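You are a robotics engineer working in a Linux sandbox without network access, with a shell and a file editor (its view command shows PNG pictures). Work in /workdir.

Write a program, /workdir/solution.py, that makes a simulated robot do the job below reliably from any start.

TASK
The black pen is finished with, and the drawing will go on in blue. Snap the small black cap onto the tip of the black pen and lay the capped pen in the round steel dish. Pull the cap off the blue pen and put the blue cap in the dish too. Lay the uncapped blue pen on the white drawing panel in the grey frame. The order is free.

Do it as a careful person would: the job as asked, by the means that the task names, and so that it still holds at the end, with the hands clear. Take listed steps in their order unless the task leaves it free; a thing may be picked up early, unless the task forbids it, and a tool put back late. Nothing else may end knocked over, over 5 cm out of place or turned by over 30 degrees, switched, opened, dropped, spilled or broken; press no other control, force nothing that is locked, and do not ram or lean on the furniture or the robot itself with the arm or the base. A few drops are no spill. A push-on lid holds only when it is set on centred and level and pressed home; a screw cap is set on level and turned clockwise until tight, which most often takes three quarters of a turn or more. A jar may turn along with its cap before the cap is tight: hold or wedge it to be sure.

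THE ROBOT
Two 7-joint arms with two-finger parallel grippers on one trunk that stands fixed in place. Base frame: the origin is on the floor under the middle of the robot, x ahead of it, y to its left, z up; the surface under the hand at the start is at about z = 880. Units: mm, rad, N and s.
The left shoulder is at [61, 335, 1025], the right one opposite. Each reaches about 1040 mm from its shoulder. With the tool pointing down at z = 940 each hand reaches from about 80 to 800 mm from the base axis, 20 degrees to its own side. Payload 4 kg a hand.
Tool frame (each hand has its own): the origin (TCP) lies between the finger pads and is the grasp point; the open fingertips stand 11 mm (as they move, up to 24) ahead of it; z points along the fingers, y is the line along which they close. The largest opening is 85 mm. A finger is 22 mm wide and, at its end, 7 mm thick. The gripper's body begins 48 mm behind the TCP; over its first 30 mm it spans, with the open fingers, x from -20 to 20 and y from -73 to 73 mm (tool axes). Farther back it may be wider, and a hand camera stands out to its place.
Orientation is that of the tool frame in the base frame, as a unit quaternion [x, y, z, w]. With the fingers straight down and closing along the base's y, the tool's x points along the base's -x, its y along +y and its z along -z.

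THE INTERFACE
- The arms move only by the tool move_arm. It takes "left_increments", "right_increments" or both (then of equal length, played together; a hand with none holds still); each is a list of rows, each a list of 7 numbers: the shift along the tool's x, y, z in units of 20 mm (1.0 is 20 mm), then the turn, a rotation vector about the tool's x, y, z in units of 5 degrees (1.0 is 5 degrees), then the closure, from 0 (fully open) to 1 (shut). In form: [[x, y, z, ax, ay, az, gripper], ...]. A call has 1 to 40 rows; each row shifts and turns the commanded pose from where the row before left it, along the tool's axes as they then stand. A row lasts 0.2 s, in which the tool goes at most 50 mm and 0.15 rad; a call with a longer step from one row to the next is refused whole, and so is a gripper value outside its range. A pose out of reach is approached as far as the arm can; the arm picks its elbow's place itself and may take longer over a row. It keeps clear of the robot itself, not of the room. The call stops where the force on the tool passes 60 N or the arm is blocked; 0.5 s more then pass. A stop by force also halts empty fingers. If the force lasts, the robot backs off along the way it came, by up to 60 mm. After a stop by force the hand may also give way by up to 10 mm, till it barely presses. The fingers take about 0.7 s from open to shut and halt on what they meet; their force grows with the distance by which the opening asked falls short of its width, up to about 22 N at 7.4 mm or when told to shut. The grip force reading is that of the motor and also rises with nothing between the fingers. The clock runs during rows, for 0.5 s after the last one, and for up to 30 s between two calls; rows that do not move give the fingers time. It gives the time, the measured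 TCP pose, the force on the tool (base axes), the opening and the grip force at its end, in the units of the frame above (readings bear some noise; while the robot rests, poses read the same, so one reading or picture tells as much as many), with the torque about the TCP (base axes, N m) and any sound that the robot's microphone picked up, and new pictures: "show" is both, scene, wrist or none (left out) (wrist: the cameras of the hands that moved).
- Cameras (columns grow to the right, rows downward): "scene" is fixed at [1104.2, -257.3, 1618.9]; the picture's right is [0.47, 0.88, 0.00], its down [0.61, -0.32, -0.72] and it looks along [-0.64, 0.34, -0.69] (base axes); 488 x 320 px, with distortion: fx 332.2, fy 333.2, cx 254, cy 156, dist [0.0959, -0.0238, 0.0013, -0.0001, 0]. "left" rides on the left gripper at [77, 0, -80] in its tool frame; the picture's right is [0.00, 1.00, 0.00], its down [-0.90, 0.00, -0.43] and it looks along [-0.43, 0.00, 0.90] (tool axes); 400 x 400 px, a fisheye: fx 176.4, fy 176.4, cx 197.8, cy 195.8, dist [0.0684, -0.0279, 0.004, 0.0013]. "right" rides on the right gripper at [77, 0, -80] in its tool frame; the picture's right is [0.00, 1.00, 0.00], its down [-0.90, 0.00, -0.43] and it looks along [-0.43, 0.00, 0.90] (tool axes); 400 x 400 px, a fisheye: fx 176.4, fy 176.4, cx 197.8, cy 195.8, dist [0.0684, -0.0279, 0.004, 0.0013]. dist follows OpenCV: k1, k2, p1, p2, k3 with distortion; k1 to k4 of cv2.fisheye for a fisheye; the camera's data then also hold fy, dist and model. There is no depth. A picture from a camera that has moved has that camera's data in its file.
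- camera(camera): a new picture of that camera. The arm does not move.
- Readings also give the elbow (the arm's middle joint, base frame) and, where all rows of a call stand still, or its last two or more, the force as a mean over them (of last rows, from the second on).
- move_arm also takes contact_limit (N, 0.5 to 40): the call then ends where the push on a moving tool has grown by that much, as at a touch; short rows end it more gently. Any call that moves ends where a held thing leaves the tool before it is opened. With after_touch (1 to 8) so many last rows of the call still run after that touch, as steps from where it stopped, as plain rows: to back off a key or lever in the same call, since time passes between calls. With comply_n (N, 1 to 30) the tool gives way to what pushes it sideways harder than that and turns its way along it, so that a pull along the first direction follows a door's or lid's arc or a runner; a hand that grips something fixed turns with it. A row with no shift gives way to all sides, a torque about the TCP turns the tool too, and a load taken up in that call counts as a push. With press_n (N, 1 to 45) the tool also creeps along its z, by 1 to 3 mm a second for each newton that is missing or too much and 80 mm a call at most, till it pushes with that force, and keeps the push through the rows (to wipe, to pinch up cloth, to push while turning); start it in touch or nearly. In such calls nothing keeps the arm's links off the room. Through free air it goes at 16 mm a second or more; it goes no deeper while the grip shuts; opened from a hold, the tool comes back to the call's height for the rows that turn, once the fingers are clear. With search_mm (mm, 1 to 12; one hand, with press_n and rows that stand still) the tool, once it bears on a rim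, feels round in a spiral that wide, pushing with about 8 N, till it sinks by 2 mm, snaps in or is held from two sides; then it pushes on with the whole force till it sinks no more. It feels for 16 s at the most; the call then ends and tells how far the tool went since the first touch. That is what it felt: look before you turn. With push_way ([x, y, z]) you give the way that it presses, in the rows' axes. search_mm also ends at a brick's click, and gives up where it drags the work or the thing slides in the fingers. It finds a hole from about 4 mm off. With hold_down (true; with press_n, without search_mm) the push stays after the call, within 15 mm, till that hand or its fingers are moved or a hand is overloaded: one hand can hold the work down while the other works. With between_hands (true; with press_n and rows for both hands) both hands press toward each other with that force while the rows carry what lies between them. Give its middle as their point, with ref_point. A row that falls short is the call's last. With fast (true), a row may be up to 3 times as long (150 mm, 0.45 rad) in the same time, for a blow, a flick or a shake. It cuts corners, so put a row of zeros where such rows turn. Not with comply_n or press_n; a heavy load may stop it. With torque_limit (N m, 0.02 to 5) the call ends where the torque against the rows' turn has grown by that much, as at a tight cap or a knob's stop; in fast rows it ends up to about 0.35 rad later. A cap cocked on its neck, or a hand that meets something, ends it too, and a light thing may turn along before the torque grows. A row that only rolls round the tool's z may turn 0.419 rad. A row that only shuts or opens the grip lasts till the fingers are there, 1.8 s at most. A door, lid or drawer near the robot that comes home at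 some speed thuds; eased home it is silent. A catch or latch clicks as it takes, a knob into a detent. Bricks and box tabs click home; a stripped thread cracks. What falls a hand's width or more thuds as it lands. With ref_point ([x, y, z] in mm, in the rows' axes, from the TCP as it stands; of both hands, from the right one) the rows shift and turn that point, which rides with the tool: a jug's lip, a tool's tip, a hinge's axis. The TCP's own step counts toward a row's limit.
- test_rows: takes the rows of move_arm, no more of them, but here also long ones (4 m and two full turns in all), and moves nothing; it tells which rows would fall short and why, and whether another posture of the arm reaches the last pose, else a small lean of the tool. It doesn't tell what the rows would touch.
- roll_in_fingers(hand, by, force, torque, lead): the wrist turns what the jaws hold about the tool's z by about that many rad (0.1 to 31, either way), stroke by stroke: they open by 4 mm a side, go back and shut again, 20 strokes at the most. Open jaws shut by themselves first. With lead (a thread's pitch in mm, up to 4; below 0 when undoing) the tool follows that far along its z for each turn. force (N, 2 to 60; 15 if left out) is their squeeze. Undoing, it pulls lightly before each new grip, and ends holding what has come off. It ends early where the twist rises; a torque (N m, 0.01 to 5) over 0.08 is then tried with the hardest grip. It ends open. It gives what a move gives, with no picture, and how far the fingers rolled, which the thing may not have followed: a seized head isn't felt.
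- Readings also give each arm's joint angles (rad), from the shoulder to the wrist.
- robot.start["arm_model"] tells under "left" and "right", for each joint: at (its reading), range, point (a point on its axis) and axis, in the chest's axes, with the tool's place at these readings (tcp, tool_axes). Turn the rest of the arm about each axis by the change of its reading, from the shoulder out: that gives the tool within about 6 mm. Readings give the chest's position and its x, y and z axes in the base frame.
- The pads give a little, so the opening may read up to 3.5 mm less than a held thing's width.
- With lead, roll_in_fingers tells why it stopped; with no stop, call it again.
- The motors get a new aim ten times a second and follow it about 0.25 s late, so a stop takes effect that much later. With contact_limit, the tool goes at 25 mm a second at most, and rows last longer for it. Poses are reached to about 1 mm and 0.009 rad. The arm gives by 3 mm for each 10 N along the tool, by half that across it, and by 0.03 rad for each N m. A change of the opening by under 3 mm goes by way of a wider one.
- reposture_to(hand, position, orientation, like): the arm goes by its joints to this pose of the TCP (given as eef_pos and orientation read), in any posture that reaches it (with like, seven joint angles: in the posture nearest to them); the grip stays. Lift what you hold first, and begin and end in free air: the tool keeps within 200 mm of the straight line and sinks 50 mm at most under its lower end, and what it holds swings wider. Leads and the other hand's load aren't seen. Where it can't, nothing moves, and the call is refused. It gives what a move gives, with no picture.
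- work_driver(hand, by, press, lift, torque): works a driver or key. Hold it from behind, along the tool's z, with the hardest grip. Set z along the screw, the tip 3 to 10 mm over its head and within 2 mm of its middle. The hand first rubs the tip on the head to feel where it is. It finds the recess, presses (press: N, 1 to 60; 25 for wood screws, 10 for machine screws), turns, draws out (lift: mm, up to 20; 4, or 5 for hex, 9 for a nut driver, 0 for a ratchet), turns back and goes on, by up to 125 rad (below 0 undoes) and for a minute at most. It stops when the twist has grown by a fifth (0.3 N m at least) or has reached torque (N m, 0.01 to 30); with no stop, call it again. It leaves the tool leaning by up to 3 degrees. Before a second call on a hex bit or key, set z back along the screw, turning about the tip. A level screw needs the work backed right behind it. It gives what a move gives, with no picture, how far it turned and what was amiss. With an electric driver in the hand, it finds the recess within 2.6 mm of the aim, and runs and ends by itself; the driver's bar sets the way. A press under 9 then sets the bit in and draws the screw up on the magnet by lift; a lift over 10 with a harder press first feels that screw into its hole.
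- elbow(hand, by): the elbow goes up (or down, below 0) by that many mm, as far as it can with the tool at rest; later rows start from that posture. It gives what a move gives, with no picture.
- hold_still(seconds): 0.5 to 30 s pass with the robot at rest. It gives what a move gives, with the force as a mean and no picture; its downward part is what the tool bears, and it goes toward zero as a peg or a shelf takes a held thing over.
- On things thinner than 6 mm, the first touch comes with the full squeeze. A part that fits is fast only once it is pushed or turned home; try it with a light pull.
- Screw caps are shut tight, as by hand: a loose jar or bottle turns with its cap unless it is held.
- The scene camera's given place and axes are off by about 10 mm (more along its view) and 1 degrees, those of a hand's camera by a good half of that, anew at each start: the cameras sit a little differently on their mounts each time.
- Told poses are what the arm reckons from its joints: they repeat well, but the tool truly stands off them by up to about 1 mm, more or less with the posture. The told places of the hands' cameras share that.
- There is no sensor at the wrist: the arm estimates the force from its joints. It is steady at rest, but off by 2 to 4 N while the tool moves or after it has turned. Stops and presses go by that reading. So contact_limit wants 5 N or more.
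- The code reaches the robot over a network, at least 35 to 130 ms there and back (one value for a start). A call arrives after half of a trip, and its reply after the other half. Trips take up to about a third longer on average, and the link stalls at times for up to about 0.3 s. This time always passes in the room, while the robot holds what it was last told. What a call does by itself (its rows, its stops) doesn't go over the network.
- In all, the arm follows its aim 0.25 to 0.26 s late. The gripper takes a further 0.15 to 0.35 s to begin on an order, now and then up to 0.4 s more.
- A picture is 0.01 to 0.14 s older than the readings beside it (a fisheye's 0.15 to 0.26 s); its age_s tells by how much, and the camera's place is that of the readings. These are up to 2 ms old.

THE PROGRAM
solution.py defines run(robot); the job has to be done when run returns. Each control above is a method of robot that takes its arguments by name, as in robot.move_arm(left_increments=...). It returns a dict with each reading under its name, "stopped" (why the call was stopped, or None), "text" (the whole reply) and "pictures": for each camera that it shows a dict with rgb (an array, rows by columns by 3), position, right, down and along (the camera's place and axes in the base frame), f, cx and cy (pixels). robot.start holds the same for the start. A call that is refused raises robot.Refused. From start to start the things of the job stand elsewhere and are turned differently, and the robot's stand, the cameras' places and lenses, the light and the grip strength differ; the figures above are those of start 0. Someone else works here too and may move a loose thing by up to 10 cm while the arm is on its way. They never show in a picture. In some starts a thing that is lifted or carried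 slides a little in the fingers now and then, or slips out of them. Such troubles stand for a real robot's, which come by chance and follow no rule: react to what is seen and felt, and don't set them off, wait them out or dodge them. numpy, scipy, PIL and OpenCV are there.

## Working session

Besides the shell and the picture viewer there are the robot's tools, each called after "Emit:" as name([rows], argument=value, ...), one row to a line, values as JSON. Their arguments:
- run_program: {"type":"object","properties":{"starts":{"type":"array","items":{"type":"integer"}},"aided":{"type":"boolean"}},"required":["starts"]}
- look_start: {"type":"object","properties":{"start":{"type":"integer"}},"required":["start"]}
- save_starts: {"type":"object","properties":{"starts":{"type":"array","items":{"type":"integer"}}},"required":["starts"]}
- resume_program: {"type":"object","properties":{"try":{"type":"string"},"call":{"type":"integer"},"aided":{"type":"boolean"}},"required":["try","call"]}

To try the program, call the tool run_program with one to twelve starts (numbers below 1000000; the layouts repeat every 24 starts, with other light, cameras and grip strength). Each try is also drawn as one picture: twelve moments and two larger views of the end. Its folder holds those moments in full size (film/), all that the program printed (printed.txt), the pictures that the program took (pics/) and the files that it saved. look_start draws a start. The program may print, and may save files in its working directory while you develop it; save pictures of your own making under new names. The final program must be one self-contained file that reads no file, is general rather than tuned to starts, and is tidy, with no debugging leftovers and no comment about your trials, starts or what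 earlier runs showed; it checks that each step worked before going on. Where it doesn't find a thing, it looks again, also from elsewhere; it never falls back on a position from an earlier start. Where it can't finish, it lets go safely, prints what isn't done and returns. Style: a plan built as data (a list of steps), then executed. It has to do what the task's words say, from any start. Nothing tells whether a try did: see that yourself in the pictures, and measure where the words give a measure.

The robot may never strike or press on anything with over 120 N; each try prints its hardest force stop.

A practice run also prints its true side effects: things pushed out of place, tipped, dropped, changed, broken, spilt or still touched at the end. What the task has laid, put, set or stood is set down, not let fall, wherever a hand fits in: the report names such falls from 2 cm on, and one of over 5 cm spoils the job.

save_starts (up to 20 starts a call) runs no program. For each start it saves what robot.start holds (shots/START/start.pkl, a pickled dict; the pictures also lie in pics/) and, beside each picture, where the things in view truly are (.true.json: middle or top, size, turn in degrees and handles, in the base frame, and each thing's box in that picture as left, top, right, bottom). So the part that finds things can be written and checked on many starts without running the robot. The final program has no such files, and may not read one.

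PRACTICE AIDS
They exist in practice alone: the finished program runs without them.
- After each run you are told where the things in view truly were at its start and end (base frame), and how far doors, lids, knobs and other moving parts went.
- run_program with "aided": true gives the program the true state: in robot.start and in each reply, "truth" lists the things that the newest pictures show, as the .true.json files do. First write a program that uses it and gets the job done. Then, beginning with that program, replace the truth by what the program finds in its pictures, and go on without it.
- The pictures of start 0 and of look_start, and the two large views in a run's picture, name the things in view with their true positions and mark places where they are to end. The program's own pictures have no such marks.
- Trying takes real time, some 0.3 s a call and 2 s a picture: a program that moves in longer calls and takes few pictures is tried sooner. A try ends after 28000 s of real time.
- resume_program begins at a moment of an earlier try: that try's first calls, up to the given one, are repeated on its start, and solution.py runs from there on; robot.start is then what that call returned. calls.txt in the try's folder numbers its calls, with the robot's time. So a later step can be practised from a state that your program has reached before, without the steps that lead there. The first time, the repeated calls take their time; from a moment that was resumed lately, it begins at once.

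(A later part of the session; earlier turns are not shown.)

```bash
cd /workdir && mkdir -p tools view && cat > tools/truth.py <<'E'
import json,sys
def things(s):
    out={}
    for c in ['scene','left','right']:
        for t in json.load(open(f'/workdir/shots/{s}/pics/000_{c}.true.json'))['things']:
            k=(t['name'],tuple(t.get('centre',t.get('top'))))
            out.setdefault(k,t)
    return list(out.values())
if __name__=='__main__':
    import pickle
    for s in range(int(sys.argv[1]),int(sys.argv[2])):
        d=pickle.load(open(f'/workdir/shots/{s}/start.pkl','rb'))
        print('==',s,d['left_eef_pos'],d['right_eef_pos'],d['chest position'],d['pictures']['scene']['position'])
        for t in sorted(things(s),key=lambda t:t['name']):
            if 'lever' in t['name']: continue
            print('   ',t['name'],t.get('centre',t.get('top')),t.get('size'),t.get('yaw'),t.get('tilt'),t.get('foot_top_z'))
E
python3 tools/truth.py 0 26
python3 -c "
from PIL import Image
im=Image.open('shots/0/pics/000_scene.png'); im.resize((488*3,320*3),Image.LANCZOS).save('view/a.png')
a=Image.new('RGB',(1600,800))
for i,c in enumerate(['right','left']): a.paste(Image.open(f'shots/0/pics/000_{c}.png').resize((800,800),Image.LANCZOS),(800*i,0))
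a.save('view/b.png')
"
```

```text
== 0 [401.8, 223.2, 1115.5] [441.6, -128.6, 1111.7] [-0.0, 0.2, 1024.8] [1104.2 -257.3 1618.9]
    pen [559.0, 99.0, 885.0] [11.0, 11.0, 137.0] -90.0 90 [877.0, 893.0]
    pen [558.0, -150.0, 886.0] [11.0, 11.0, 137.0] -90.0 90 [878.0, 894.0]
    pen cap [500.0, -31.0, 893.0] [13.0, 12.0, 27.0] -90.0 0 [880.0, 907.0]
    pen cap [621.0, -151.0, 885.0] [13.0, 12.0, 27.0] -90.0 90 [877.0, 894.0]
    pen cap [730.0, -373.0, 893.0] [13.0, 12.0, 27.0] -70.0 0 [880.0, 907.0]
    steel parts dish [477.0, 511.0, 901.0] [150.0, 146.0, 42.0] 174.0 0 [880.0, 922.0]
    wavy contour stand [719.0, 396.0, 1019.0] [116.0, 39.0, 285.0] -135.0 0 [876.0, 1161.0]
    white drawing panel [798.0, 174.0, 885.0] [250.0, 150.0] -90.0 None None
== 1 [409.9, 210.2, 1111.2] [432.3, -158.3, 1130.6] [-0.2, 0.0, 1024.5] [ 831.6 -368.1 1613.9]
    drawing frame [700.0, 175.0, 883.0] [312.0, 212.0, 14.0] -90.0 0 [876.0, 890.0]
    pen [458.0, 100.0, 885.0] [11.0, 11.0, 137.0] -90.0 90 [877.0, 893.0]
    pen [458.0, -150.0, 886.0] [11.0, 11.0, 137.0] -90.0 90 [878.0, 894.0]
    pen [709.0, 267.0, 894.0] [25.0, 25.0, 137.0] 107.0 94 [877.0, 912.0]
    pen cap [521.0, -151.0, 885.0] [13.0, 12.0, 27.0] -90.0 90 [877.0, 894.0]
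    pen cap [400.0, -31.0, 893.0] [13.0, 12.0, 27.0] -90.0 0 [880.0, 907.0]
    pen cap [630.0, -373.0, 893.0] [13.0, 12.0, 27.0] -70.0 0 [880.0, 907.0]
    ruler [572.0, -478.0, 882.0] [200.0, 28.0, 4.0] -88.0 0 [880.0, 884.0]
    spiral contour stand [719.0, 446.0, 1029.0] [116.0, 39.0, 306.0] -135.0 0 [876.0, 1182.0]
    steel parts dish [306.0, 217.0, 901.0] [150.0, 146.0, 42.0] -108.0 0 [880.0, 922.0]
    wavy contour stand [619.0, 396.0, 1019.0] [116.0, 39.0, 285.0] -135.0 0 [876.0, 1161.0]
    white drawing panel [698.0, 174.0, 885.0] [250.0, 150.0] -90.0 None None
    white drawing panel [698.0, 168.0, 884.0] [303.0, 181.0, 2.0] -90.0 0 [883.0, 885.0]
== 2 [395.5, 235.0, 1160.4] [446.6, -110.7, 1063.1] [-0.0, -0.1, 1024.8] [1138.8 -215.5 1516.5]
    drawing frame [750.0, 125.0, 883.0] [312.0, 212.0, 14.0] -90.0 0 [876.0, 890.0]
    pen [509.0, 49.0, 885.0] [11.0, 11.0, 137.0] -90.0 90 [877.0, 893.0]
    pen [508.0, -200.0, 886.0] [11.0, 11.0, 137.0] -90.0 90 [878.0, 894.0]
    pen cap [450.0, -81.0, 893.0] [13.0, 12.0, 27.0] -90.0 0 [880.0, 907.0]
    pen cap [571.0, -201.0, 885.0] [13.0, 12.0, 27.0] -90.0 90 [877.0, 894.0]
    pen cap [680.0, -423.0, 893.0] [13.0, 12.0, 27.0] -70.0 0 [880.0, 907.0]
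    spiral contour stand [769.0, 396.0, 1029.0] [116.0, 39.0, 306.0] -135.0 0 [876.0, 1182.0]
    steel parts dish [429.0, 317.0, 901.0] [150.0, 146.0, 42.0] -164.0 0 [880.0, 922.0]
    wavy contour stand [669.0, 346.0, 1019.0] [116.0, 39.0, 285.0] -135.0 0 [876.0, 1161.0]
    white drawing panel [748.0, 124.0, 885.0] [250.0, 150.0] -90.0 None None
    white drawing panel [748.0, 117.0, 884.0] [303.0, 181.0, 2.0] -90.0 0 [883.0, 885.0]
== 3 [399.2, 228.1, 1155.4] [438.1, -139.3, 1098.7] [-0.0, 0.1, 1024.7] [ 944.8 -330.7 1713.6]
    drawing frame [750.0, 75.0, 883.0] [312.0, 212.0, 14.0] -90.0 0 [876.0, 890.0]
    pen [508.0, -1.0, 885.0] [11.0, 11.0, 137.0] -90.0 90 [877.0, 893.0]
    pen [508.0, -250.0, 886.0] [11.0, 11.0, 137.0] -90.0 90 [878.0, 894.0]
    pen cap [450.0, -131.0, 893.0] [13.0, 12.0, 27.0] -90.0 0 [880.0, 907.0]
    pen cap [571.0, -251.0, 885.0] [13.0, 12.0, 27.0] -90.0 90 [877.0, 894.0]
    spiral contour stand [769.0, 346.0, 1029.0] [116.0, 39.0, 306.0] -135.0 0 [876.0, 1182.0]
    steel parts dish [476.0, 432.0, 901.0] [150.0, 146.0, 42.0] 76.0 0 [880.0, 922.0]
    wavy contour stand [669.0, 296.0, 1019.0] [116.0, 39.0, 285.0] -135.0 0 [876.0, 1161.0]
    white drawing panel [748.0, 74.0, 885.0] [250.0, 150.0] -90.0 None None
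    white drawing panel [748.0, 67.0, 884.0] [303.0, 181.0, 2.0] -90.0 0 [883.0, 885.0]
== 4 [427.3, 168.2, 1131.7] [428.6, -166.9, 1099.6] [0.1, -0.0, 1024.7] [1041.1 -149.4 1654.5]
    drawing frame [800.0, 125.0, 883.0] [312.0, 212.0, 14.0] -90.0 0 [876.0, 890.0]
    pen [559.0, 49.0, 885.0] [11.0, 11.0, 137.0] -90.0 90 [877.0, 893.0]
    pen [558.0, -200.0, 886.0] [11.0, 11.0, 137.0] -90.0 90 [878.0, 894.0]
    pen cap [500.0, -81.0, 893.0] [13.0, 12.0, 27.0] -90.0 0 [880.0, 907.0]
    pen cap [621.0, -201.0, 885.0] [13.0, 12.0, 27.0] -90.0 90 [877.0, 894.0]
    pen cap [730.0, -423.0, 893.0] [13.0, 12.0, 27.0] -70.0 0 [880.0, 907.0]
    steel parts dish [471.0, 226.0, 901.0] [150.0, 146.0, 42.0] 163.0 0 [880.0, 922.0]
    wavy contour stand [719.0, 346.0, 1019.0] [116.0, 39.0, 285.0] -135.0 0 [876.0, 1161.0]
    white drawing panel [798.0, 124.0, 885.0] [250.0, 150.0] -90.0 None None
    white drawing panel [798.0, 117.0, 884.0] [303.0, 181.0, 2.0] -90.0 0 [883.0, 885.0]
== 5 [432.9, 156.2, 1128.1] [394.6, -236.6, 1153.9] [-0.1, -0.1, 1024.7] [ 883.6 -260.5 1718.5]
    drawing frame [750.0, 75.0, 883.0] [312.0, 212.0, 14.0] -90.0 0 [876.0, 890.0]
    pen [508.0, 0.0, 885.0] [11.0, 11.0, 137.0] -90.0 90 [877.0, 893.0]
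    pen [508.0, -250.0, 886.0] [11.0, 11.0, 137.0] -90.0 90 [878.0, 894.0]
    pen [759.0, 167.0, 894.0] [25.0, 25.0, 137.0] 107.0 94 [877.0, 912.0]
    pen cap [450.0, -131.0, 893.0] [13.0, 12.0, 27.0] -90.0 0 [880.0, 907.0]
    pen cap [571.0, -251.0, 885.0] [13.0, 12.0, 27.0] -90.0 90 [877.0, 894.0]
    spiral contour stand [769.0, 346.0, 1029.0] [116.0, 39.0, 306.0] -135.0 0 [876.0, 1182.0]
    steel parts dish [383.0, 177.0, 901.0] [150.0, 146.0, 42.0] -155.0 0 [880.0, 922.0]
    wavy contour stand [669.0, 296.0, 1019.0] [116.0, 39.0, 285.0] -135.0 0 [876.0, 1161.0]
    white drawing panel [748.0, 74.0, 885.0] [250.0, 150.0] -90.0 None None
    white drawing panel [748.0, 68.0, 884.0] [303.0, 181.0, 2.0] -90.0 0 [883.0, 885.0]
== 6 [352.0, 132.1, 1190.6] [419.0, -189.2, 1098.0] [0.0, 0.1, 1024.8] [1143.2 -260.9 1446.9]
    pen [508.0, -1.0, 885.0] [11.0, 11.0, 137.0] -90.0 90 [877.0, 893.0]
    pen [508.0, -250.0, 886.0] [11.0, 11.0, 137.0] -90.0 90 [878.0, 894.0]
    pen cap [450.0, -131.0, 893.0] [13.0, 12.0, 27.0] -90.0 0 [880.0, 907.0]
    pen cap [571.0, -251.0, 885.0] [13.0, 12.0, 27.0] -90.0 90 [877.0, 894.0]
    pen cap [680.0, -473.0, 893.0] [13.0, 12.0, 27.0] -70.0 0 [880.0, 907.0]
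    steel parts dish [521.0, 116.0, 901.0] [150.0, 146.0, 42.0] 161.0 0 [880.0, 922.0]
    wavy contour stand [669.0, 296.0, 1019.0] [116.0, 39.0, 285.0] -135.0 0 [876.0, 1161.0]
    white drawing panel [748.0, 74.0, 885.0] [250.0, 150.0] -90.0 None None
== 7 [399.7, 228.2, 1101.0] [450.9, -89.5, 1085.5] [-0.0, -0.2, 1024.9] [1034.6   39.3 1701.8]
    drawing frame [750.0, 125.0, 883.0] [312.0, 212.0, 14.0] -90.0 0 [876.0, 890.0]
    pen [509.0, 49.0, 885.0] [11.0, 11.0, 137.0] -90.0 90 [877.0, 893.0]
    pen [508.0, -200.0, 886.0] [11.0, 11.0, 137.0] -90.0 90 [878.0, 894.0]
    pen [759.0, 217.0, 894.0] [25.0, 25.0, 137.0] 107.0 94 [877.0, 912.0]
    pen cap [450.0, -81.0, 893.0] [13.0, 12.0, 27.0] -90.0 0 [880.0, 907.0]
    pen cap [571.0, -201.0, 885.0] [13.0, 12.0, 27.0] -90.0 90 [877.0, 894.0]
    pen cap [680.0, -423.0, 893.0] [13.0, 12.0, 27.0] -70.0 0 [880.0, 907.0]
    spiral contour stand [769.0, 396.0, 1029.0] [116.0, 39.0, 306.0] -135.0 0 [876.0, 1182.0]
    steel parts dish [365.0, 390.0, 901.0] [150.0, 146.0, 42.0] -177.0 0 [880.0, 922.0]
    wavy contour stand [669.0, 346.0, 1019.0] [116.0, 39.0, 285.0] -135.0 0 [876.0, 1161.0]
    white drawing panel [748.0, 124.0, 885.0] [250.0, 150.0] -90.0 None None
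    white drawing panel [748.0, 117.0, 884.0] [303.0, 181.0, 2.0] -90.0 0 [883.0, 885.0]
== 8 [414.8, 199.3, 1114.1] [351.0, -135.6, 1175.0] [0.2, 0.0, 1024.6] [1207.2  264.2 1443. ]
    drawing frame [750.0, 125.0, 883.0] [312.0, 212.0, 14.0] -90.0 0 [876.0, 890.0]
    pen [509.0, 49.0, 885.0] [11.0, 11.0, 137.0] -90.0 90 [877.0, 893.0]
    pen [508.0, -200.0, 886.0] [11.0, 11.0, 137.0] -90.0 90 [878.0, 894.0]
    pen [759.0, 217.0, 894.0] [25.0, 25.0, 137.0] 107.0 94 [877.0, 912.0]
    pen cap [450.0, -81.0, 893.0] [13.0, 12.0, 27.0] -90.0 0 [880.0, 907.0]
    pen cap [571.0, -201.0, 885.0] [13.0, 12.0, 27.0] -90.0 90 [877.0, 894.0]
    spiral contour stand [769.0, 396.0, 1029.0] [116.0, 39.0, 306.0] -135.0 0 [876.0, 1182.0]
    steel parts dish [387.0, 329.0, 901.0] [150.0, 146.0, 42.0] -91.0 0 [880.0, 922.0]
    wavy contour stand [669.0, 346.0, 1019.0] [116.0, 39.0, 285.0] -135.0 0 [876.0, 1161.0]
    white drawing panel [748.0, 124.0, 885.0] [250.0, 150.0] -90.0 None None
    white drawing panel [748.0, 117.0, 884.0] [303.0, 181.0, 2.0] -90.0 0 [883.0, 885.0]
== 9 [413.6, 201.3, 1123.3] [417.6, -192.0, 1087.2] [0.2, 0.0, 1024.9] [1077.    -3.6 1696.5]
    pen [558.0, 50.0, 885.0] [11.0, 11.0, 137.0] -90.0 90 [877.0, 893.0]
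    pen [558.0, -200.0, 886.0] [11.0, 11.0, 137.0] -90.0 90 [878.0, 894.0]
    pen cap [500.0, -81.0, 893.0] [13.0, 12.0, 27.0] -90.0 0 [880.0, 907.0]
    pen cap [621.0, -201.0, 885.0] [13.0, 12.0, 27.0] -90.0 90 [877.0, 894.0]
    pen cap [730.0, -423.0, 893.0] [13.0, 12.0, 27.0] -70.0 0 [880.0, 907.0]
    steel parts dish [558.0, 267.0, 901.0] [150.0, 146.0, 42.0] 78.0 0 [880.0, 922.0]
    wavy contour stand [719.0, 346.0, 1019.0] [116.0, 39.0, 285.0] -135.0 0 [876.0, 1161.0]
    white drawing panel [798.0, 124.0, 885.0] [250.0, 150.0] -90.0 None None
== 10 [414.1, 200.0, 1092.8] [356.7, -118.8, 1180.6] [0.0, -0.1, 1024.8] [ 697.8 -334.1 1768.5]
    drawing frame [750.0, 125.0, 883.0] [312.0, 212.0, 14.0] -90.0 0 [876.0, 890.0]
    pen [509.0, 49.0, 885.0] [11.0, 11.0, 137.0] -90.0 90 [877.0, 893.0]
    pen [508.0, -200.0, 886.0] [11.0, 11.0, 137.0] -90.0 90 [878.0, 894.0]
    pen [759.0, 217.0, 894.0] [25.0, 25.0, 137.0] 107.0 94 [877.0, 912.0]
    pen cap [450.0, -81.0, 893.0] [13.0, 12.0, 27.0] -90.0 0 [880.0, 907.0]
    pen cap [571.0, -201.0, 885.0] [13.0, 12.0, 27.0] -90.0 90 [877.0, 894.0]
    spiral contour stand [769.0, 396.0, 1029.0] [116.0, 39.0, 306.0] -135.0 0 [876.0, 1182.0]
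    steel parts dish [402.0, 426.0, 901.0] [150.0, 146.0, 42.0] 73.0 0 [880.0, 922.0]
    wavy contour stand [669.0, 346.0, 1019.0] [116.0, 39.0, 285.0] -135.0 0 [876.0, 1161.0]
    white drawing panel [748.0, 124.0, 885.0] [250.0, 150.0] -90.0 None None
    white drawing panel [748.0, 117.0, 884.0] [303.0, 181.0, 2.0] -90.0 0 [883.0, 885.0]
== 11 [390.1, 243.4, 1151.8] [359.5, -109.7, 1172.0] [-0.0, -0.1, 1024.8] [ 980.9 -664.  1885.9]
    pen [509.0, 49.0, 885.0] [11.0, 11.0, 137.0] -90.0 90 [877.0, 893.0]
    pen [508.0, -200.0, 886.0] [11.0, 11.0, 137.0] -90.0 90 [878.0, 894.0]
    pen cap [450.0, -81.0, 893.0] [13.0, 12.0, 27.0] -90.0 0 [880.0, 907.0]
    pen cap [571.0, -201.0, 885.0] [13.0, 12.0, 27.0] -90.0 90 [877.0, 894.0]
    spiral contour stand [769.0, 396.0, 1029.0] [116.0, 39.0, 306.0] -135.0 0 [876.0, 1182.0]
    steel parts dish [438.0, 466.0, 901.0] [150.0, 146.0, 42.0] -150.0 0 [880.0, 922.0]
    wavy contour stand [669.0, 346.0, 1019.0] [116.0, 39.0, 285.0] -135.0 0 [876.0, 1161.0]
    white drawing panel [748.0, 124.0, 885.0] [250.0, 150.0] -90.0 None None
== 12 [357.8, 115.7, 1191.8] [408.0, -212.4, 1127.0] [-0.0, 0.1, 1024.8] [1237.1  -38.8 1503.2]
    light knob [355.0, -320.0, 785.0] None None None None
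    main switch [356.0, -220.0, 785.0] None None None None
    pen [558.0, -1.0, 885.0] [11.0, 11.0, 137.0] -90.0 90 [877.0, 893.0]
    pen [558.0, -250.0, 886.0] [11.0, 11.0, 137.0] -90.0 90 [878.0, 894.0]
    pen cap [500.0, -131.0, 893.0] [13.0, 12.0, 27.0] -90.0 0 [880.0, 907.0]
    pen cap [621.0, -251.0, 885.0] [13.0, 12.0, 27.0] -90.0 90 [877.0, 894.0]
    steel parts dish [547.0, 200.0, 901.0] [150.0, 146.0, 42.0] 108.0 0 [880.0, 922.0]
    white drawing panel [798.0, 74.0, 885.0] [250.0, 150.0] -90.0 None None
== 13 [401.1, 225.4, 1102.7] [359.3, -110.7, 1151.9] [0.0, -0.1, 1024.8] [1092.7  299.7 1638.3]
    drawing frame [750.0, 125.0, 883.0] [312.0, 212.0, 14.0] -90.0 0 [876.0, 890.0]
    pen [509.0, 49.0, 885.0] [11.0, 11.0, 137.0] -90.0 90 [877.0, 893.0]
    pen [508.0, -200.0, 886.0] [11.0, 11.0, 137.0] -90.0 90 [878.0, 894.0]
    pen [759.0, 217.0, 894.0] [25.0, 25.0, 137.0] 107.0 94 [877.0, 912.0]
    pen cap [450.0, -81.0, 893.0] [13.0, 12.0, 27.0] -90.0 0 [880.0, 907.0]
    pen cap [571.0, -201.0, 885.0] [13.0, 12.0, 27.0] -90.0 90 [877.0, 894.0]
    spiral contour stand [769.0, 396.0, 1029.0] [116.0, 39.0, 306.0] -135.0 0 [876.0, 1182.0]
    steel parts dish [487.0, 305.0, 901.0] [150.0, 146.0, 42.0] -140.0 0 [880.0, 922.0]
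    wavy contour stand [669.0, 346.0, 1019.0] [116.0, 39.0, 285.0] -135.0 0 [876.0, 1161.0]
    white drawing panel [748.0, 124.0, 885.0] [250.0, 150.0] -90.0 None None
    white drawing panel [748.0, 117.0, 884.0] [303.0, 181.0, 2.0] -90.0 0 [883.0, 885.0]
== 14 [406.6, 215.9, 1092.3] [355.3, -122.5, 1176.5] [-0.0, 0.2, 1024.7] [ 952.7 -343.4 1641.8]
    drawing frame [750.0, 125.0, 883.0] [312.0, 212.0, 14.0] -90.0 0 [876.0, 890.0]
    pen [509.0, 49.0, 885.0] [11.0, 11.0, 137.0] -90.0 90 [877.0, 893.0]
    pen [508.0, -200.0, 886.0] [11.0, 11.0, 137.0] -90.0 90 [878.0, 894.0]
    pen [759.0, 217.0, 894.0] [25.0, 25.0, 137.0] 107.0 94 [877.0, 912.0]
    pen cap [450.0, -81.0, 893.0] [13.0, 12.0, 27.0] -90.0 0 [880.0, 907.0]
    pen cap [571.0, -201.0, 885.0] [13.0, 12.0, 27.0] -90.0 90 [877.0, 894.0]
    spiral contour stand [769.0, 396.0, 1029.0] [116.0, 39.0, 306.0] -135.0 0 [876.0, 1182.0]
    steel parts dish [399.0, 461.0, 901.0] [150.0, 146.0, 42.0] 116.0 0 [880.0, 922.0]
    wavy contour stand [669.0, 346.0, 1019.0] [116.0, 39.0, 285.0] -135.0 0 [876.0, 1161.0]
    white drawing panel [748.0, 124.0, 885.0] [250.0, 150.0] -90.0 None None
    white drawing panel [748.0, 117.0, 884.0] [303.0, 181.0, 2.0] -90.0 0 [883.0, 885.0]
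== 15 [402.2, 222.3, 1132.9] [356.8, -119.1, 1156.9] [-0.2, -0.2, 1024.8] [1063.5  -68.3 1642.6]
    drawing frame [750.0, 125.0, 883.0] [312.0, 212.0, 14.0] -90.0 0 [876.0, 890.0]
    pen [509.0, 49.0, 885.0] [11.0, 11.0, 137.0] -90.0 90 [877.0, 893.0]
    pen [508.0, -200.0, 886.0] [11.0, 11.0, 137.0] -90.0 90 [878.0, 894.0]
    pen cap [450.0, -81.0, 893.0] [13.0, 12.0, 27.0] -90.0 0 [880.0, 907.0]
    pen cap [571.0, -201.0, 885.0] [13.0, 12.0, 27.0] -90.0 90 [877.0, 894.0]
    spiral contour stand [769.0, 396.0, 1029.0] [116.0, 39.0, 306.0] -135.0 0 [876.0, 1182.0]
    steel parts dish [419.0, 283.0, 901.0] [150.0, 146.0, 42.0] -137.0 0 [880.0, 922.0]
    wavy contour stand [669.0, 346.0, 1019.0] [116.0, 39.0, 285.0] -135.0 0 [876.0, 1161.0]
    white drawing panel [748.0, 124.0, 885.0] [250.0, 150.0] -90.0 None None
    white drawing panel [748.0, 117.0, 884.0] [303.0, 181.0, 2.0] -90.0 0 [883.0, 885.0]
== 16 [378.5, 261.7, 1173.3] [354.4, -126.0, 1173.1] [-0.0, 0.0, 1024.7] [1221.8  -24.8 1559.4]
    light knob [355.0, -220.0, 785.0] None None None None
    main switch [356.0, -120.0, 785.0] None None None None
    pen [559.0, 99.0, 885.0] [11.0, 11.0, 137.0] -90.0 90 [877.0, 893.0]
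    pen [558.0, -150.0, 886.0] [11.0, 11.0, 137.0] -90.0 90 [878.0, 894.0]
    pen cap [500.0, -31.0, 893.0] [13.0, 12.0, 27.0] -90.0 0 [880.0, 907.0]
    pen cap [621.0, -151.0, 885.0] [13.0, 12.0, 27.0] -90.0 90 [877.0, 894.0]
    steel parts dish [485.0, 350.0, 901.0] [150.0, 146.0, 42.0] 40.0 0 [880.0, 922.0]
    wavy contour stand [719.0, 396.0, 1019.0] [116.0, 39.0, 285.0] -135.0 0 [876.0, 1161.0]
    white drawing panel [798.0, 174.0, 885.0] [250.0, 150.0] -90.0 None None
== 17 [396.3, 233.3, 1186.2] [451.7, -86.9, 1095.7] [-0.0, -0.1, 1024.8] [1199.   206.2 1601.1]
    pen [559.0, 99.0, 885.0] [11.0, 11.0, 137.0] -90.0 90 [877.0, 893.0]
    pen [558.0, -150.0, 886.0] [11.0, 11.0, 137.0] -90.0 90 [878.0, 894.0]
    pen cap [500.0, -31.0, 893.0] [13.0, 12.0, 27.0] -90.0 0 [880.0, 907.0]
    pen cap [621.0, -151.0, 885.0] [13.0, 12.0, 27.0] -90.0 90 [877.0, 894.0]
    pen cap [730.0, -373.0, 893.0] [13.0, 12.0, 27.0] -70.0 0 [880.0, 907.0]
    steel parts dish [434.0, 432.0, 901.0] [150.0, 146.0, 42.0] -101.0 0 [880.0, 922.0]
    wavy contour stand [719.0, 396.0, 1019.0] [116.0, 39.0, 285.0] -135.0 0 [876.0, 1161.0]
    white drawing panel [798.0, 174.0, 885.0] [250.0, 150.0] -90.0 None None
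== 18 [403.1, 219.7, 1118.7] [433.0, -154.1, 1094.0] [-0.2, -0.1, 1024.9] [ 984.5 -417.8 1537.4]
    drawing frame [750.0, 125.0, 883.0] [312.0, 212.0, 14.0] -90.0 0 [876.0, 890.0]
    pen [508.0, 50.0, 885.0] [11.0, 11.0, 137.0] -90.0 90 [877.0, 893.0]
    pen [508.0, -200.0, 886.0] [11.0, 11.0, 137.0] -90.0 90 [878.0, 894.0]
    pen [759.0, 217.0, 894.0] [25.0, 25.0, 137.0] 107.0 94 [877.0, 912.0]
    pen cap [450.0, -81.0, 893.0] [13.0, 12.0, 27.0] -90.0 0 [880.0, 907.0]
    pen cap [571.0, -201.0, 885.0] [13.0, 12.0, 27.0] -90.0 90 [877.0, 894.0]
    pen cap [680.0, -423.0, 893.0] [13.0, 12.0, 27.0] -70.0 0 [880.0, 907.0]
    spiral contour stand [769.0, 396.0, 1029.0] [116.0, 39.0, 306.0] -135.0 0 [876.0, 1182.0]
    steel parts dish [457.0, 288.0, 901.0] [150.0, 146.0, 42.0] -171.0 0 [880.0, 922.0]
    wavy contour stand [669.0, 346.0, 1019.0] [116.0, 39.0, 285.0] -135.0 0 [876.0, 1161.0]
    white drawing panel [748.0, 124.0, 885.0] [250.0, 150.0] -90.0 None None
    white drawing panel [748.0, 118.0, 884.0] [303.0, 181.0, 2.0] -90.0 0 [883.0, 885.0]
== 19 [382.2, 255.9, 1128.1] [452.1, -79.6, 1062.6] [-0.0, -0.2, 1024.8] [ 815.3 -423.5 1610.6]
    drawing frame [700.0, 175.0, 883.0] [312.0, 212.0, 14.0] -90.0 0 [876.0, 890.0]
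    pen [459.0, 99.0, 885.0] [11.0, 11.0, 137.0] -90.0 90 [877.0, 893.0]
    pen [458.0, -150.0, 886.0] [11.0, 11.0, 137.0] -90.0 90 [878.0, 894.0]
    pen [709.0, 267.0, 894.0] [25.0, 25.0, 137.0] 107.0 94 [877.0, 912.0]
    pen cap [400.0, -31.0, 893.0] [13.0, 12.0, 27.0] -90.0 0 [880.0, 907.0]
    pen cap [521.0, -151.0, 885.0] [13.0, 12.0, 27.0] -90.0 90 [877.0, 894.0]
    pen cap [630.0, -373.0, 893.0] [13.0, 12.0, 27.0] -70.0 0 [880.0, 907.0]
    spiral contour stand [719.0, 446.0, 1029.0] [116.0, 39.0, 306.0] -135.0 0 [876.0, 1182.0]
    steel parts dish [347.0, 525.0, 901.0] [150.0, 146.0, 42.0] 91.0 0 [880.0, 922.0]
    wavy contour stand [619.0, 396.0, 1019.0] [116.0, 39.0, 285.0] -135.0 0 [876.0, 1161.0]
    white drawing panel [698.0, 174.0, 885.0] [250.0, 150.0] -90.0 None None
    white drawing panel [698.0, 167.0, 884.0] [303.0, 181.0, 2.0] -90.0 0 [883.0, 885.0]
== 20 [349.8, 138.6, 1169.5] [431.0, -160.0, 1146.6] [0.1, 0.0, 1024.8] [1114.6  -84.5 1600.8]
    pen [509.0, 49.0, 885.0] [11.0, 11.0, 137.0] -90.0 90 [877.0, 893.0]
    pen [508.0, -200.0, 886.0] [11.0, 11.0, 137.0] -90.0 90 [878.0, 894.0]
    pen cap [450.0, -81.0, 893.0] [13.0, 12.0, 27.0] -90.0 0 [880.0, 907.0]
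    pen cap [571.0, -201.0, 885.0] [13.0, 12.0, 27.0] -90.0 90 [877.0, 894.0]
    pen cap [680.0, -423.0, 893.0] [13.0, 12.0, 27.0] -70.0 0 [880.0, 907.0]
    steel parts dish [443.0, 279.0, 901.0] [150.0, 146.0, 42.0] 13.0 0 [880.0, 922.0]
    wavy contour stand [669.0, 346.0, 1019.0] [116.0, 39.0, 285.0] -135.0 0 [876.0, 1161.0]
    white drawing panel [748.0, 124.0, 885.0] [250.0, 150.0] -90.0 None None
== 21 [428.9, 165.2, 1139.9] [393.5, -238.3, 1132.7] [0.1, -0.1, 1024.8] [ 803.8 -586.9 1971. ]
    drawing frame [700.0, 75.0, 883.0] [312.0, 212.0, 14.0] -90.0 0 [876.0, 890.0]
    pen [458.0, -1.0, 885.0] [11.0, 11.0, 137.0] -90.0 90 [877.0, 893.0]
    pen [458.0, -250.0, 886.0] [11.0, 11.0, 137.0] -90.0 90 [878.0, 894.0]
    pen [709.0, 167.0, 894.0] [25.0, 25.0, 137.0] 107.0 94 [877.0, 912.0]
    pen cap [400.0, -131.0, 893.0] [13.0, 12.0, 27.0] -90.0 0 [880.0, 907.0]
    pen cap [521.0, -251.0, 885.0] [13.0, 12.0, 27.0] -90.0 90 [877.0, 894.0]
    pen cap [630.0, -473.0, 893.0] [13.0, 12.0, 27.0] -70.0 0 [880.0, 907.0]
    spiral contour stand [719.0, 346.0, 1029.0] [116.0, 39.0, 306.0] -135.0 0 [876.0, 1182.0]
    steel parts dish [438.0, 135.0, 901.0] [150.0, 146.0, 42.0] 105.0 0 [880.0, 922.0]
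    wavy contour stand [619.0, 296.0, 1019.0] [116.0, 39.0, 285.0] -135.0 0 [876.0, 1161.0]
    white drawing panel [698.0, 74.0, 885.0] [250.0, 150.0] -90.0 None None
    white drawing panel [698.0, 67.0, 884.0] [303.0, 181.0, 2.0] -90.0 0 [883.0, 885.0]
== 22 [445.5, 310.4, 1089.7] [371.9, -57.8, 1181.8] [0.1, 0.1, 1024.7] [ 790.  -465.8 1559.8]
    drawing frame [750.0, 175.0, 883.0] [312.0, 212.0, 14.0] -90.0 0 [876.0, 890.0]
    pen [509.0, 99.0, 885.0] [11.0, 11.0, 137.0] -90.0 90 [877.0, 893.0]
    pen [508.0, -150.0, 886.0] [11.0, 11.0, 137.0] -90.0 90 [878.0, 894.0]
    pen [759.0, 267.0, 894.0] [25.0, 25.0, 137.0] 107.0 94 [877.0, 912.0]
    pen cap [450.0, -31.0, 893.0] [13.0, 12.0, 27.0] -90.0 0 [880.0, 907.0]
    pen cap [571.0, -151.0, 885.0] [13.0, 12.0, 27.0] -90.0 90 [877.0, 894.0]
    spiral contour stand [769.0, 446.0, 1029.0] [116.0, 39.0, 306.0] -135.0 0 [876.0, 1182.0]
    steel parts dish [363.0, 441.0, 901.0] [150.0, 146.0, 42.0] -14.0 0 [880.0, 922.0]
    wavy contour stand [669.0, 396.0, 1019.0] [116.0, 39.0, 285.0] -135.0 0 [876.0, 1161.0]
    white drawing panel [748.0, 174.0, 885.0] [250.0, 150.0] -90.0 None None
    white drawing panel [748.0, 167.0, 884.0] [303.0, 181.0, 2.0] -90.0 0 [883.0, 885.0]
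== 23 [421.4, 183.8, 1152.8] [422.4, -181.3, 1086.3] [-0.0, 0.3, 1024.6] [ 910.6  341.  1679.1]
    drawing frame [700.0, 125.0, 883.0] [312.0, 212.0, 14.0] -90.0 0 [876.0, 890.0]
    pen [459.0, 49.0, 885.0] [11.0, 11.0, 137.0] -90.0 90 [877.0, 893.0]
    pen [458.0, -200.0, 886.0] [11.0, 11.0, 137.0] -90.0 90 [878.0, 894.0]
    pen [709.0, 217.0, 894.0] [25.0, 25.0, 137.0] 107.0 94 [877.0, 912.0]
    pen cap [400.0, -81.0, 893.0] [13.0, 12.0, 27.0] -90.0 0 [880.0, 907.0]
    pen cap [521.0, -201.0, 885.0] [13.0, 12.0, 27.0] -90.0 90 [877.0, 894.0]
    pen cap [630.0, -423.0, 893.0] [13.0, 12.0, 27.0] -70.0 0 [880.0, 907.0]
    ruler [572.0, -528.0, 882.0] [200.0, 28.0, 4.0] -88.0 0 [880.0, 884.0]
    spiral contour stand [719.0, 396.0, 1029.0] [116.0, 39.0, 306.0] -135.0 0 [876.0, 1182.0]
    steel parts dish [314.0, 295.0, 901.0] [150.0, 146.0, 42.0] -117.0 0 [880.0, 922.0]
    wavy contour stand [619.0, 346.0, 1019.0] [116.0, 39.0, 285.0] -135.0 0 [876.0, 1161.0]
    white drawing panel [698.0, 124.0, 885.0] [250.0, 150.0] -90.0 None None
    white drawing panel [698.0, 117.0, 884.0] [303.0, 181.0, 2.0] -90.0 0 [883.0, 885.0]
== 24 [393.1, 240.0, 1161.0] [449.1, -98.6, 1121.3] [0.1, 0.1, 1024.6] [ 934.  -307.  1708.9]
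    pen [559.0, 99.0, 885.0] [11.0, 11.0, 137.0] -90.0 90 [877.0, 893.0]
    pen [558.0, -150.0, 886.0] [11.0, 11.0, 137.0] -90.0 90 [878.0, 894.0]
    pen cap [500.0, -31.0, 893.0] [13.0, 12.0, 27.0] -90.0 0 [880.0, 907.0]
    pen cap [621.0, -151.0, 885.0] [13.0, 12.0, 27.0] -90.0 90 [877.0, 894.0]
    steel parts dish [477.0, 511.0, 901.0] [150.0, 146.0, 42.0] 174.0 0 [880.0, 922.0]
    wavy contour stand [719.0, 396.0, 1019.0] [116.0, 39.0, 285.0] -135.0 0 [876.0, 1161.0]
    white drawing panel [798.0, 174.0, 885.0] [250.0, 150.0] -90.0 None None
== 25 [447.9, 306.8, 1115.4] [430.4, -160.7, 1092.6] [-0.0, 0.1, 1024.9] [ 906.8   31.3 1707.4]
    drawing frame [700.0, 175.0, 883.0] [312.0, 212.0, 14.0] -90.0 0 [876.0, 890.0]
    pen [459.0, 99.0, 885.0] [11.0, 11.0, 137.0] -90.0 90 [877.0, 893.0]
    pen [458.0, -150.0, 886.0] [11.0, 11.0, 137.0] -90.0 90 [878.0, 894.0]
    pen [709.0, 267.0, 894.0] [25.0, 25.0, 137.0] 107.0 94 [877.0, 912.0]
    pen cap [521.0, -151.0, 885.0] [13.0, 12.0, 27.0] -90.0 90 [877.0, 894.0]
    pen cap [400.0, -31.0, 893.0] [13.0, 12.0, 27.0] -90.0 0 [880.0, 907.0]
    pen cap [630.0, -373.0, 893.0] [13.0, 12.0, 27.0] -70.0 0 [880.0, 907.0]
    spiral contour stand [719.0, 446.0, 1029.0] [116.0, 39.0, 306.0] -135.0 0 [876.0, 1182.0]
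    steel parts dish [306.0, 217.0, 901.0] [150.0, 146.0, 42.0] -108.0 0 [880.0, 922.0]
    wavy contour stand [619.0, 396.0, 1019.0] [116.0, 39.0, 285.0] -135.0 0 [876.0, 1161.0]
    white drawing panel [698.0, 174.0, 885.0] [250.0, 150.0] -90.0 None None
    white drawing panel [698.0, 167.0, 884.0] [303.0, 181.0, 2.0] -90.0 0 [883.0, 885.0]
```

View /workdir/view/a.png

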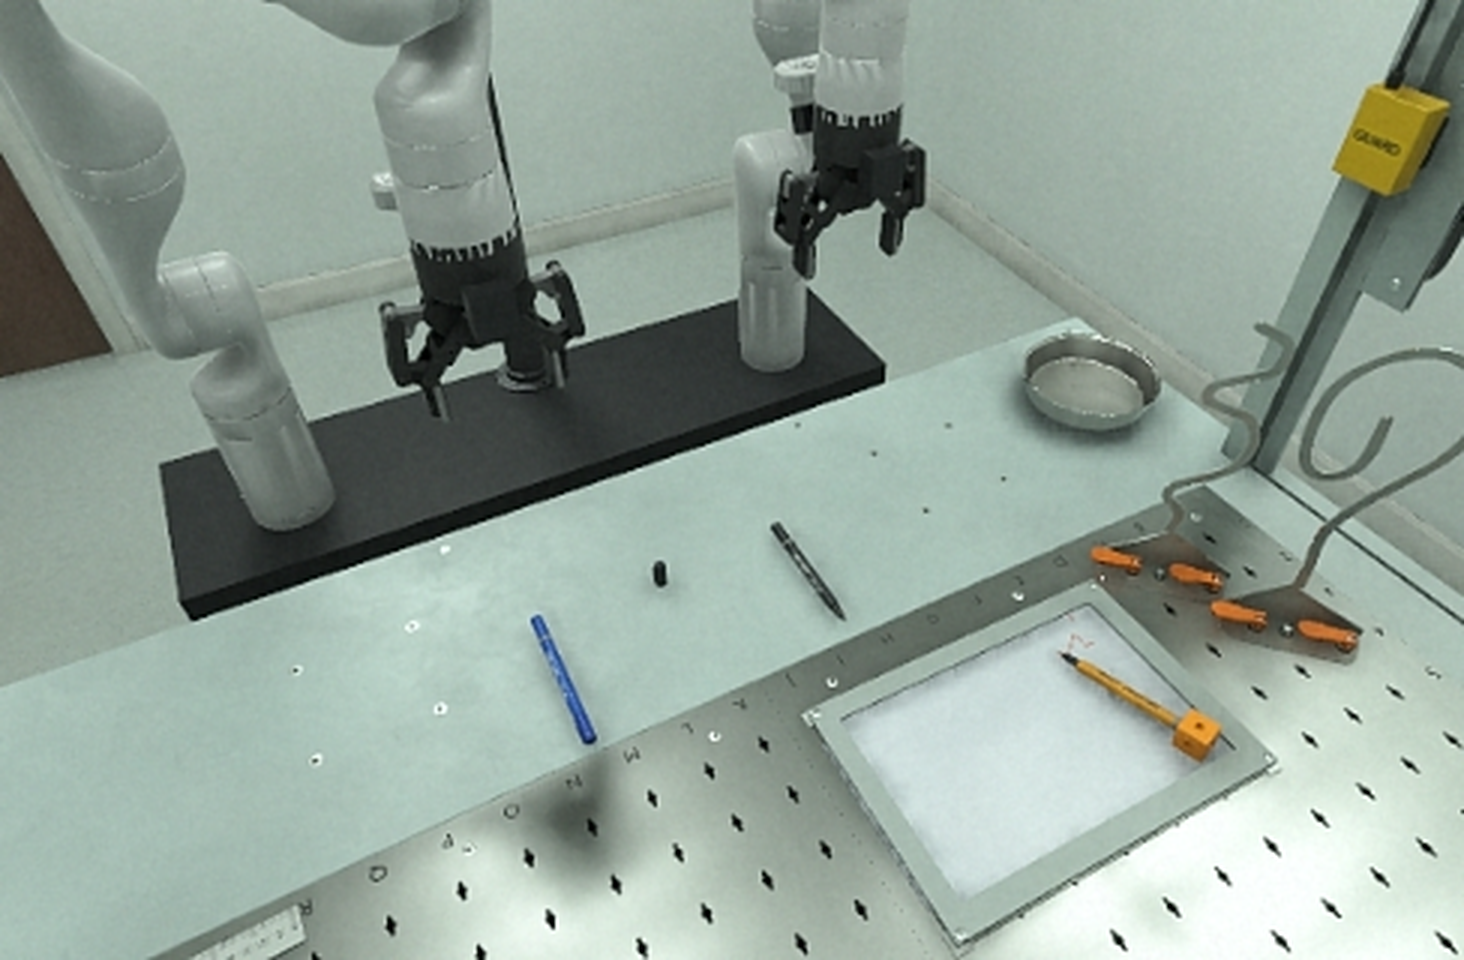

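View /workdir/view/b.png

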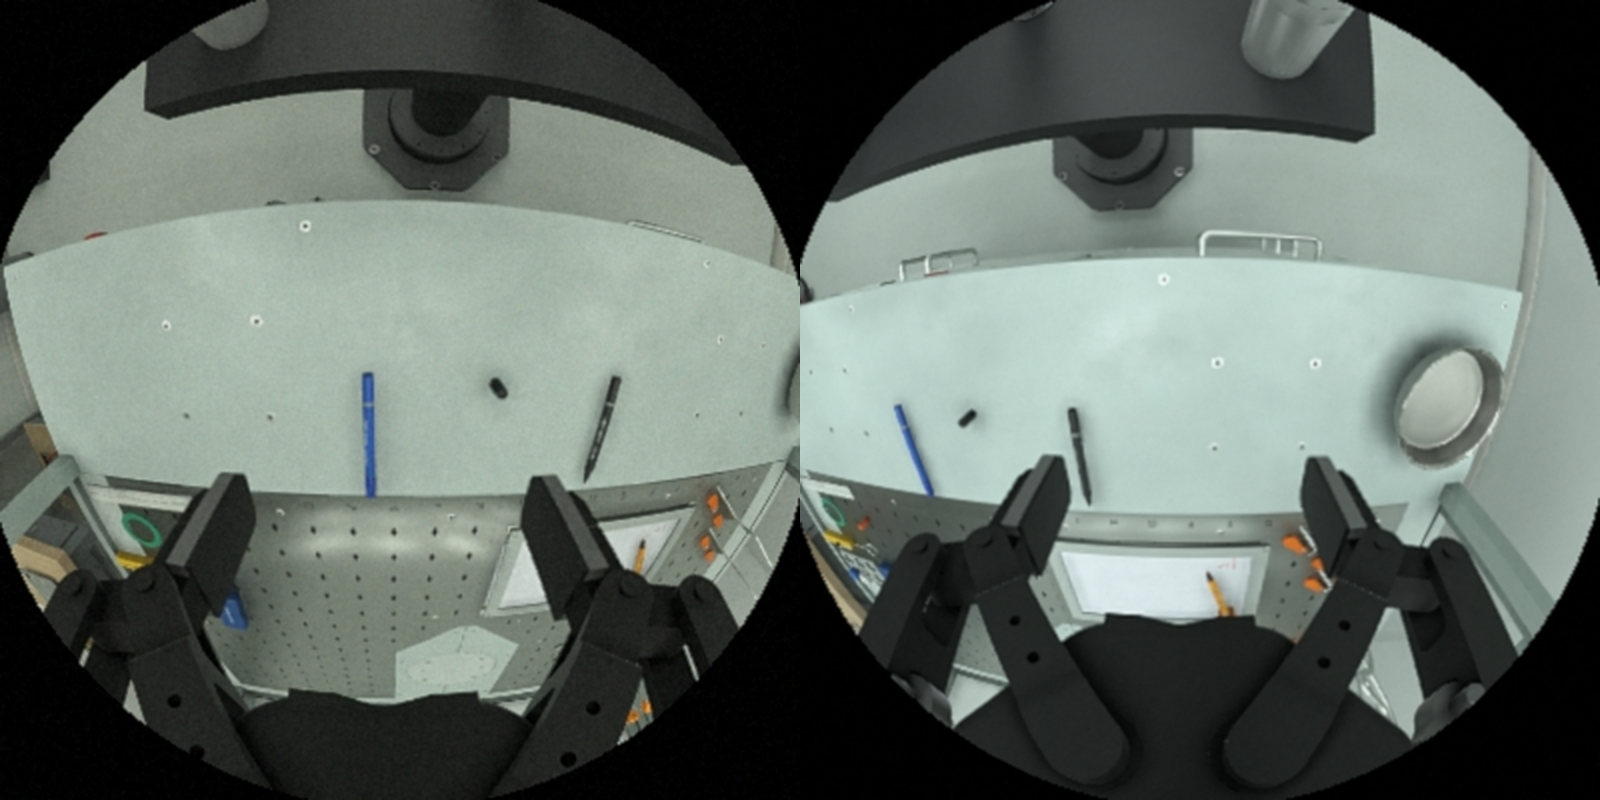

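```bash
cd /workdir && python3 -c "
from PIL import Image
a=Image.new('RGB',(488*4,320*4))
for i in range(16): a.paste(Image.open(f'shots/{i+1}/pics/000_scene.png'),(488*(i%4),320*(i//4)))
a.save('view/a.png')
a=Image.new('RGB',(400*5,400*3))
for i in range(15): a.paste(Image.open(f'shots/{i+1}/pics/000_left.png'),(400*(i%5),400*(i//5)))
a.save('view/b.png')
"
```

```text
(no output)
```

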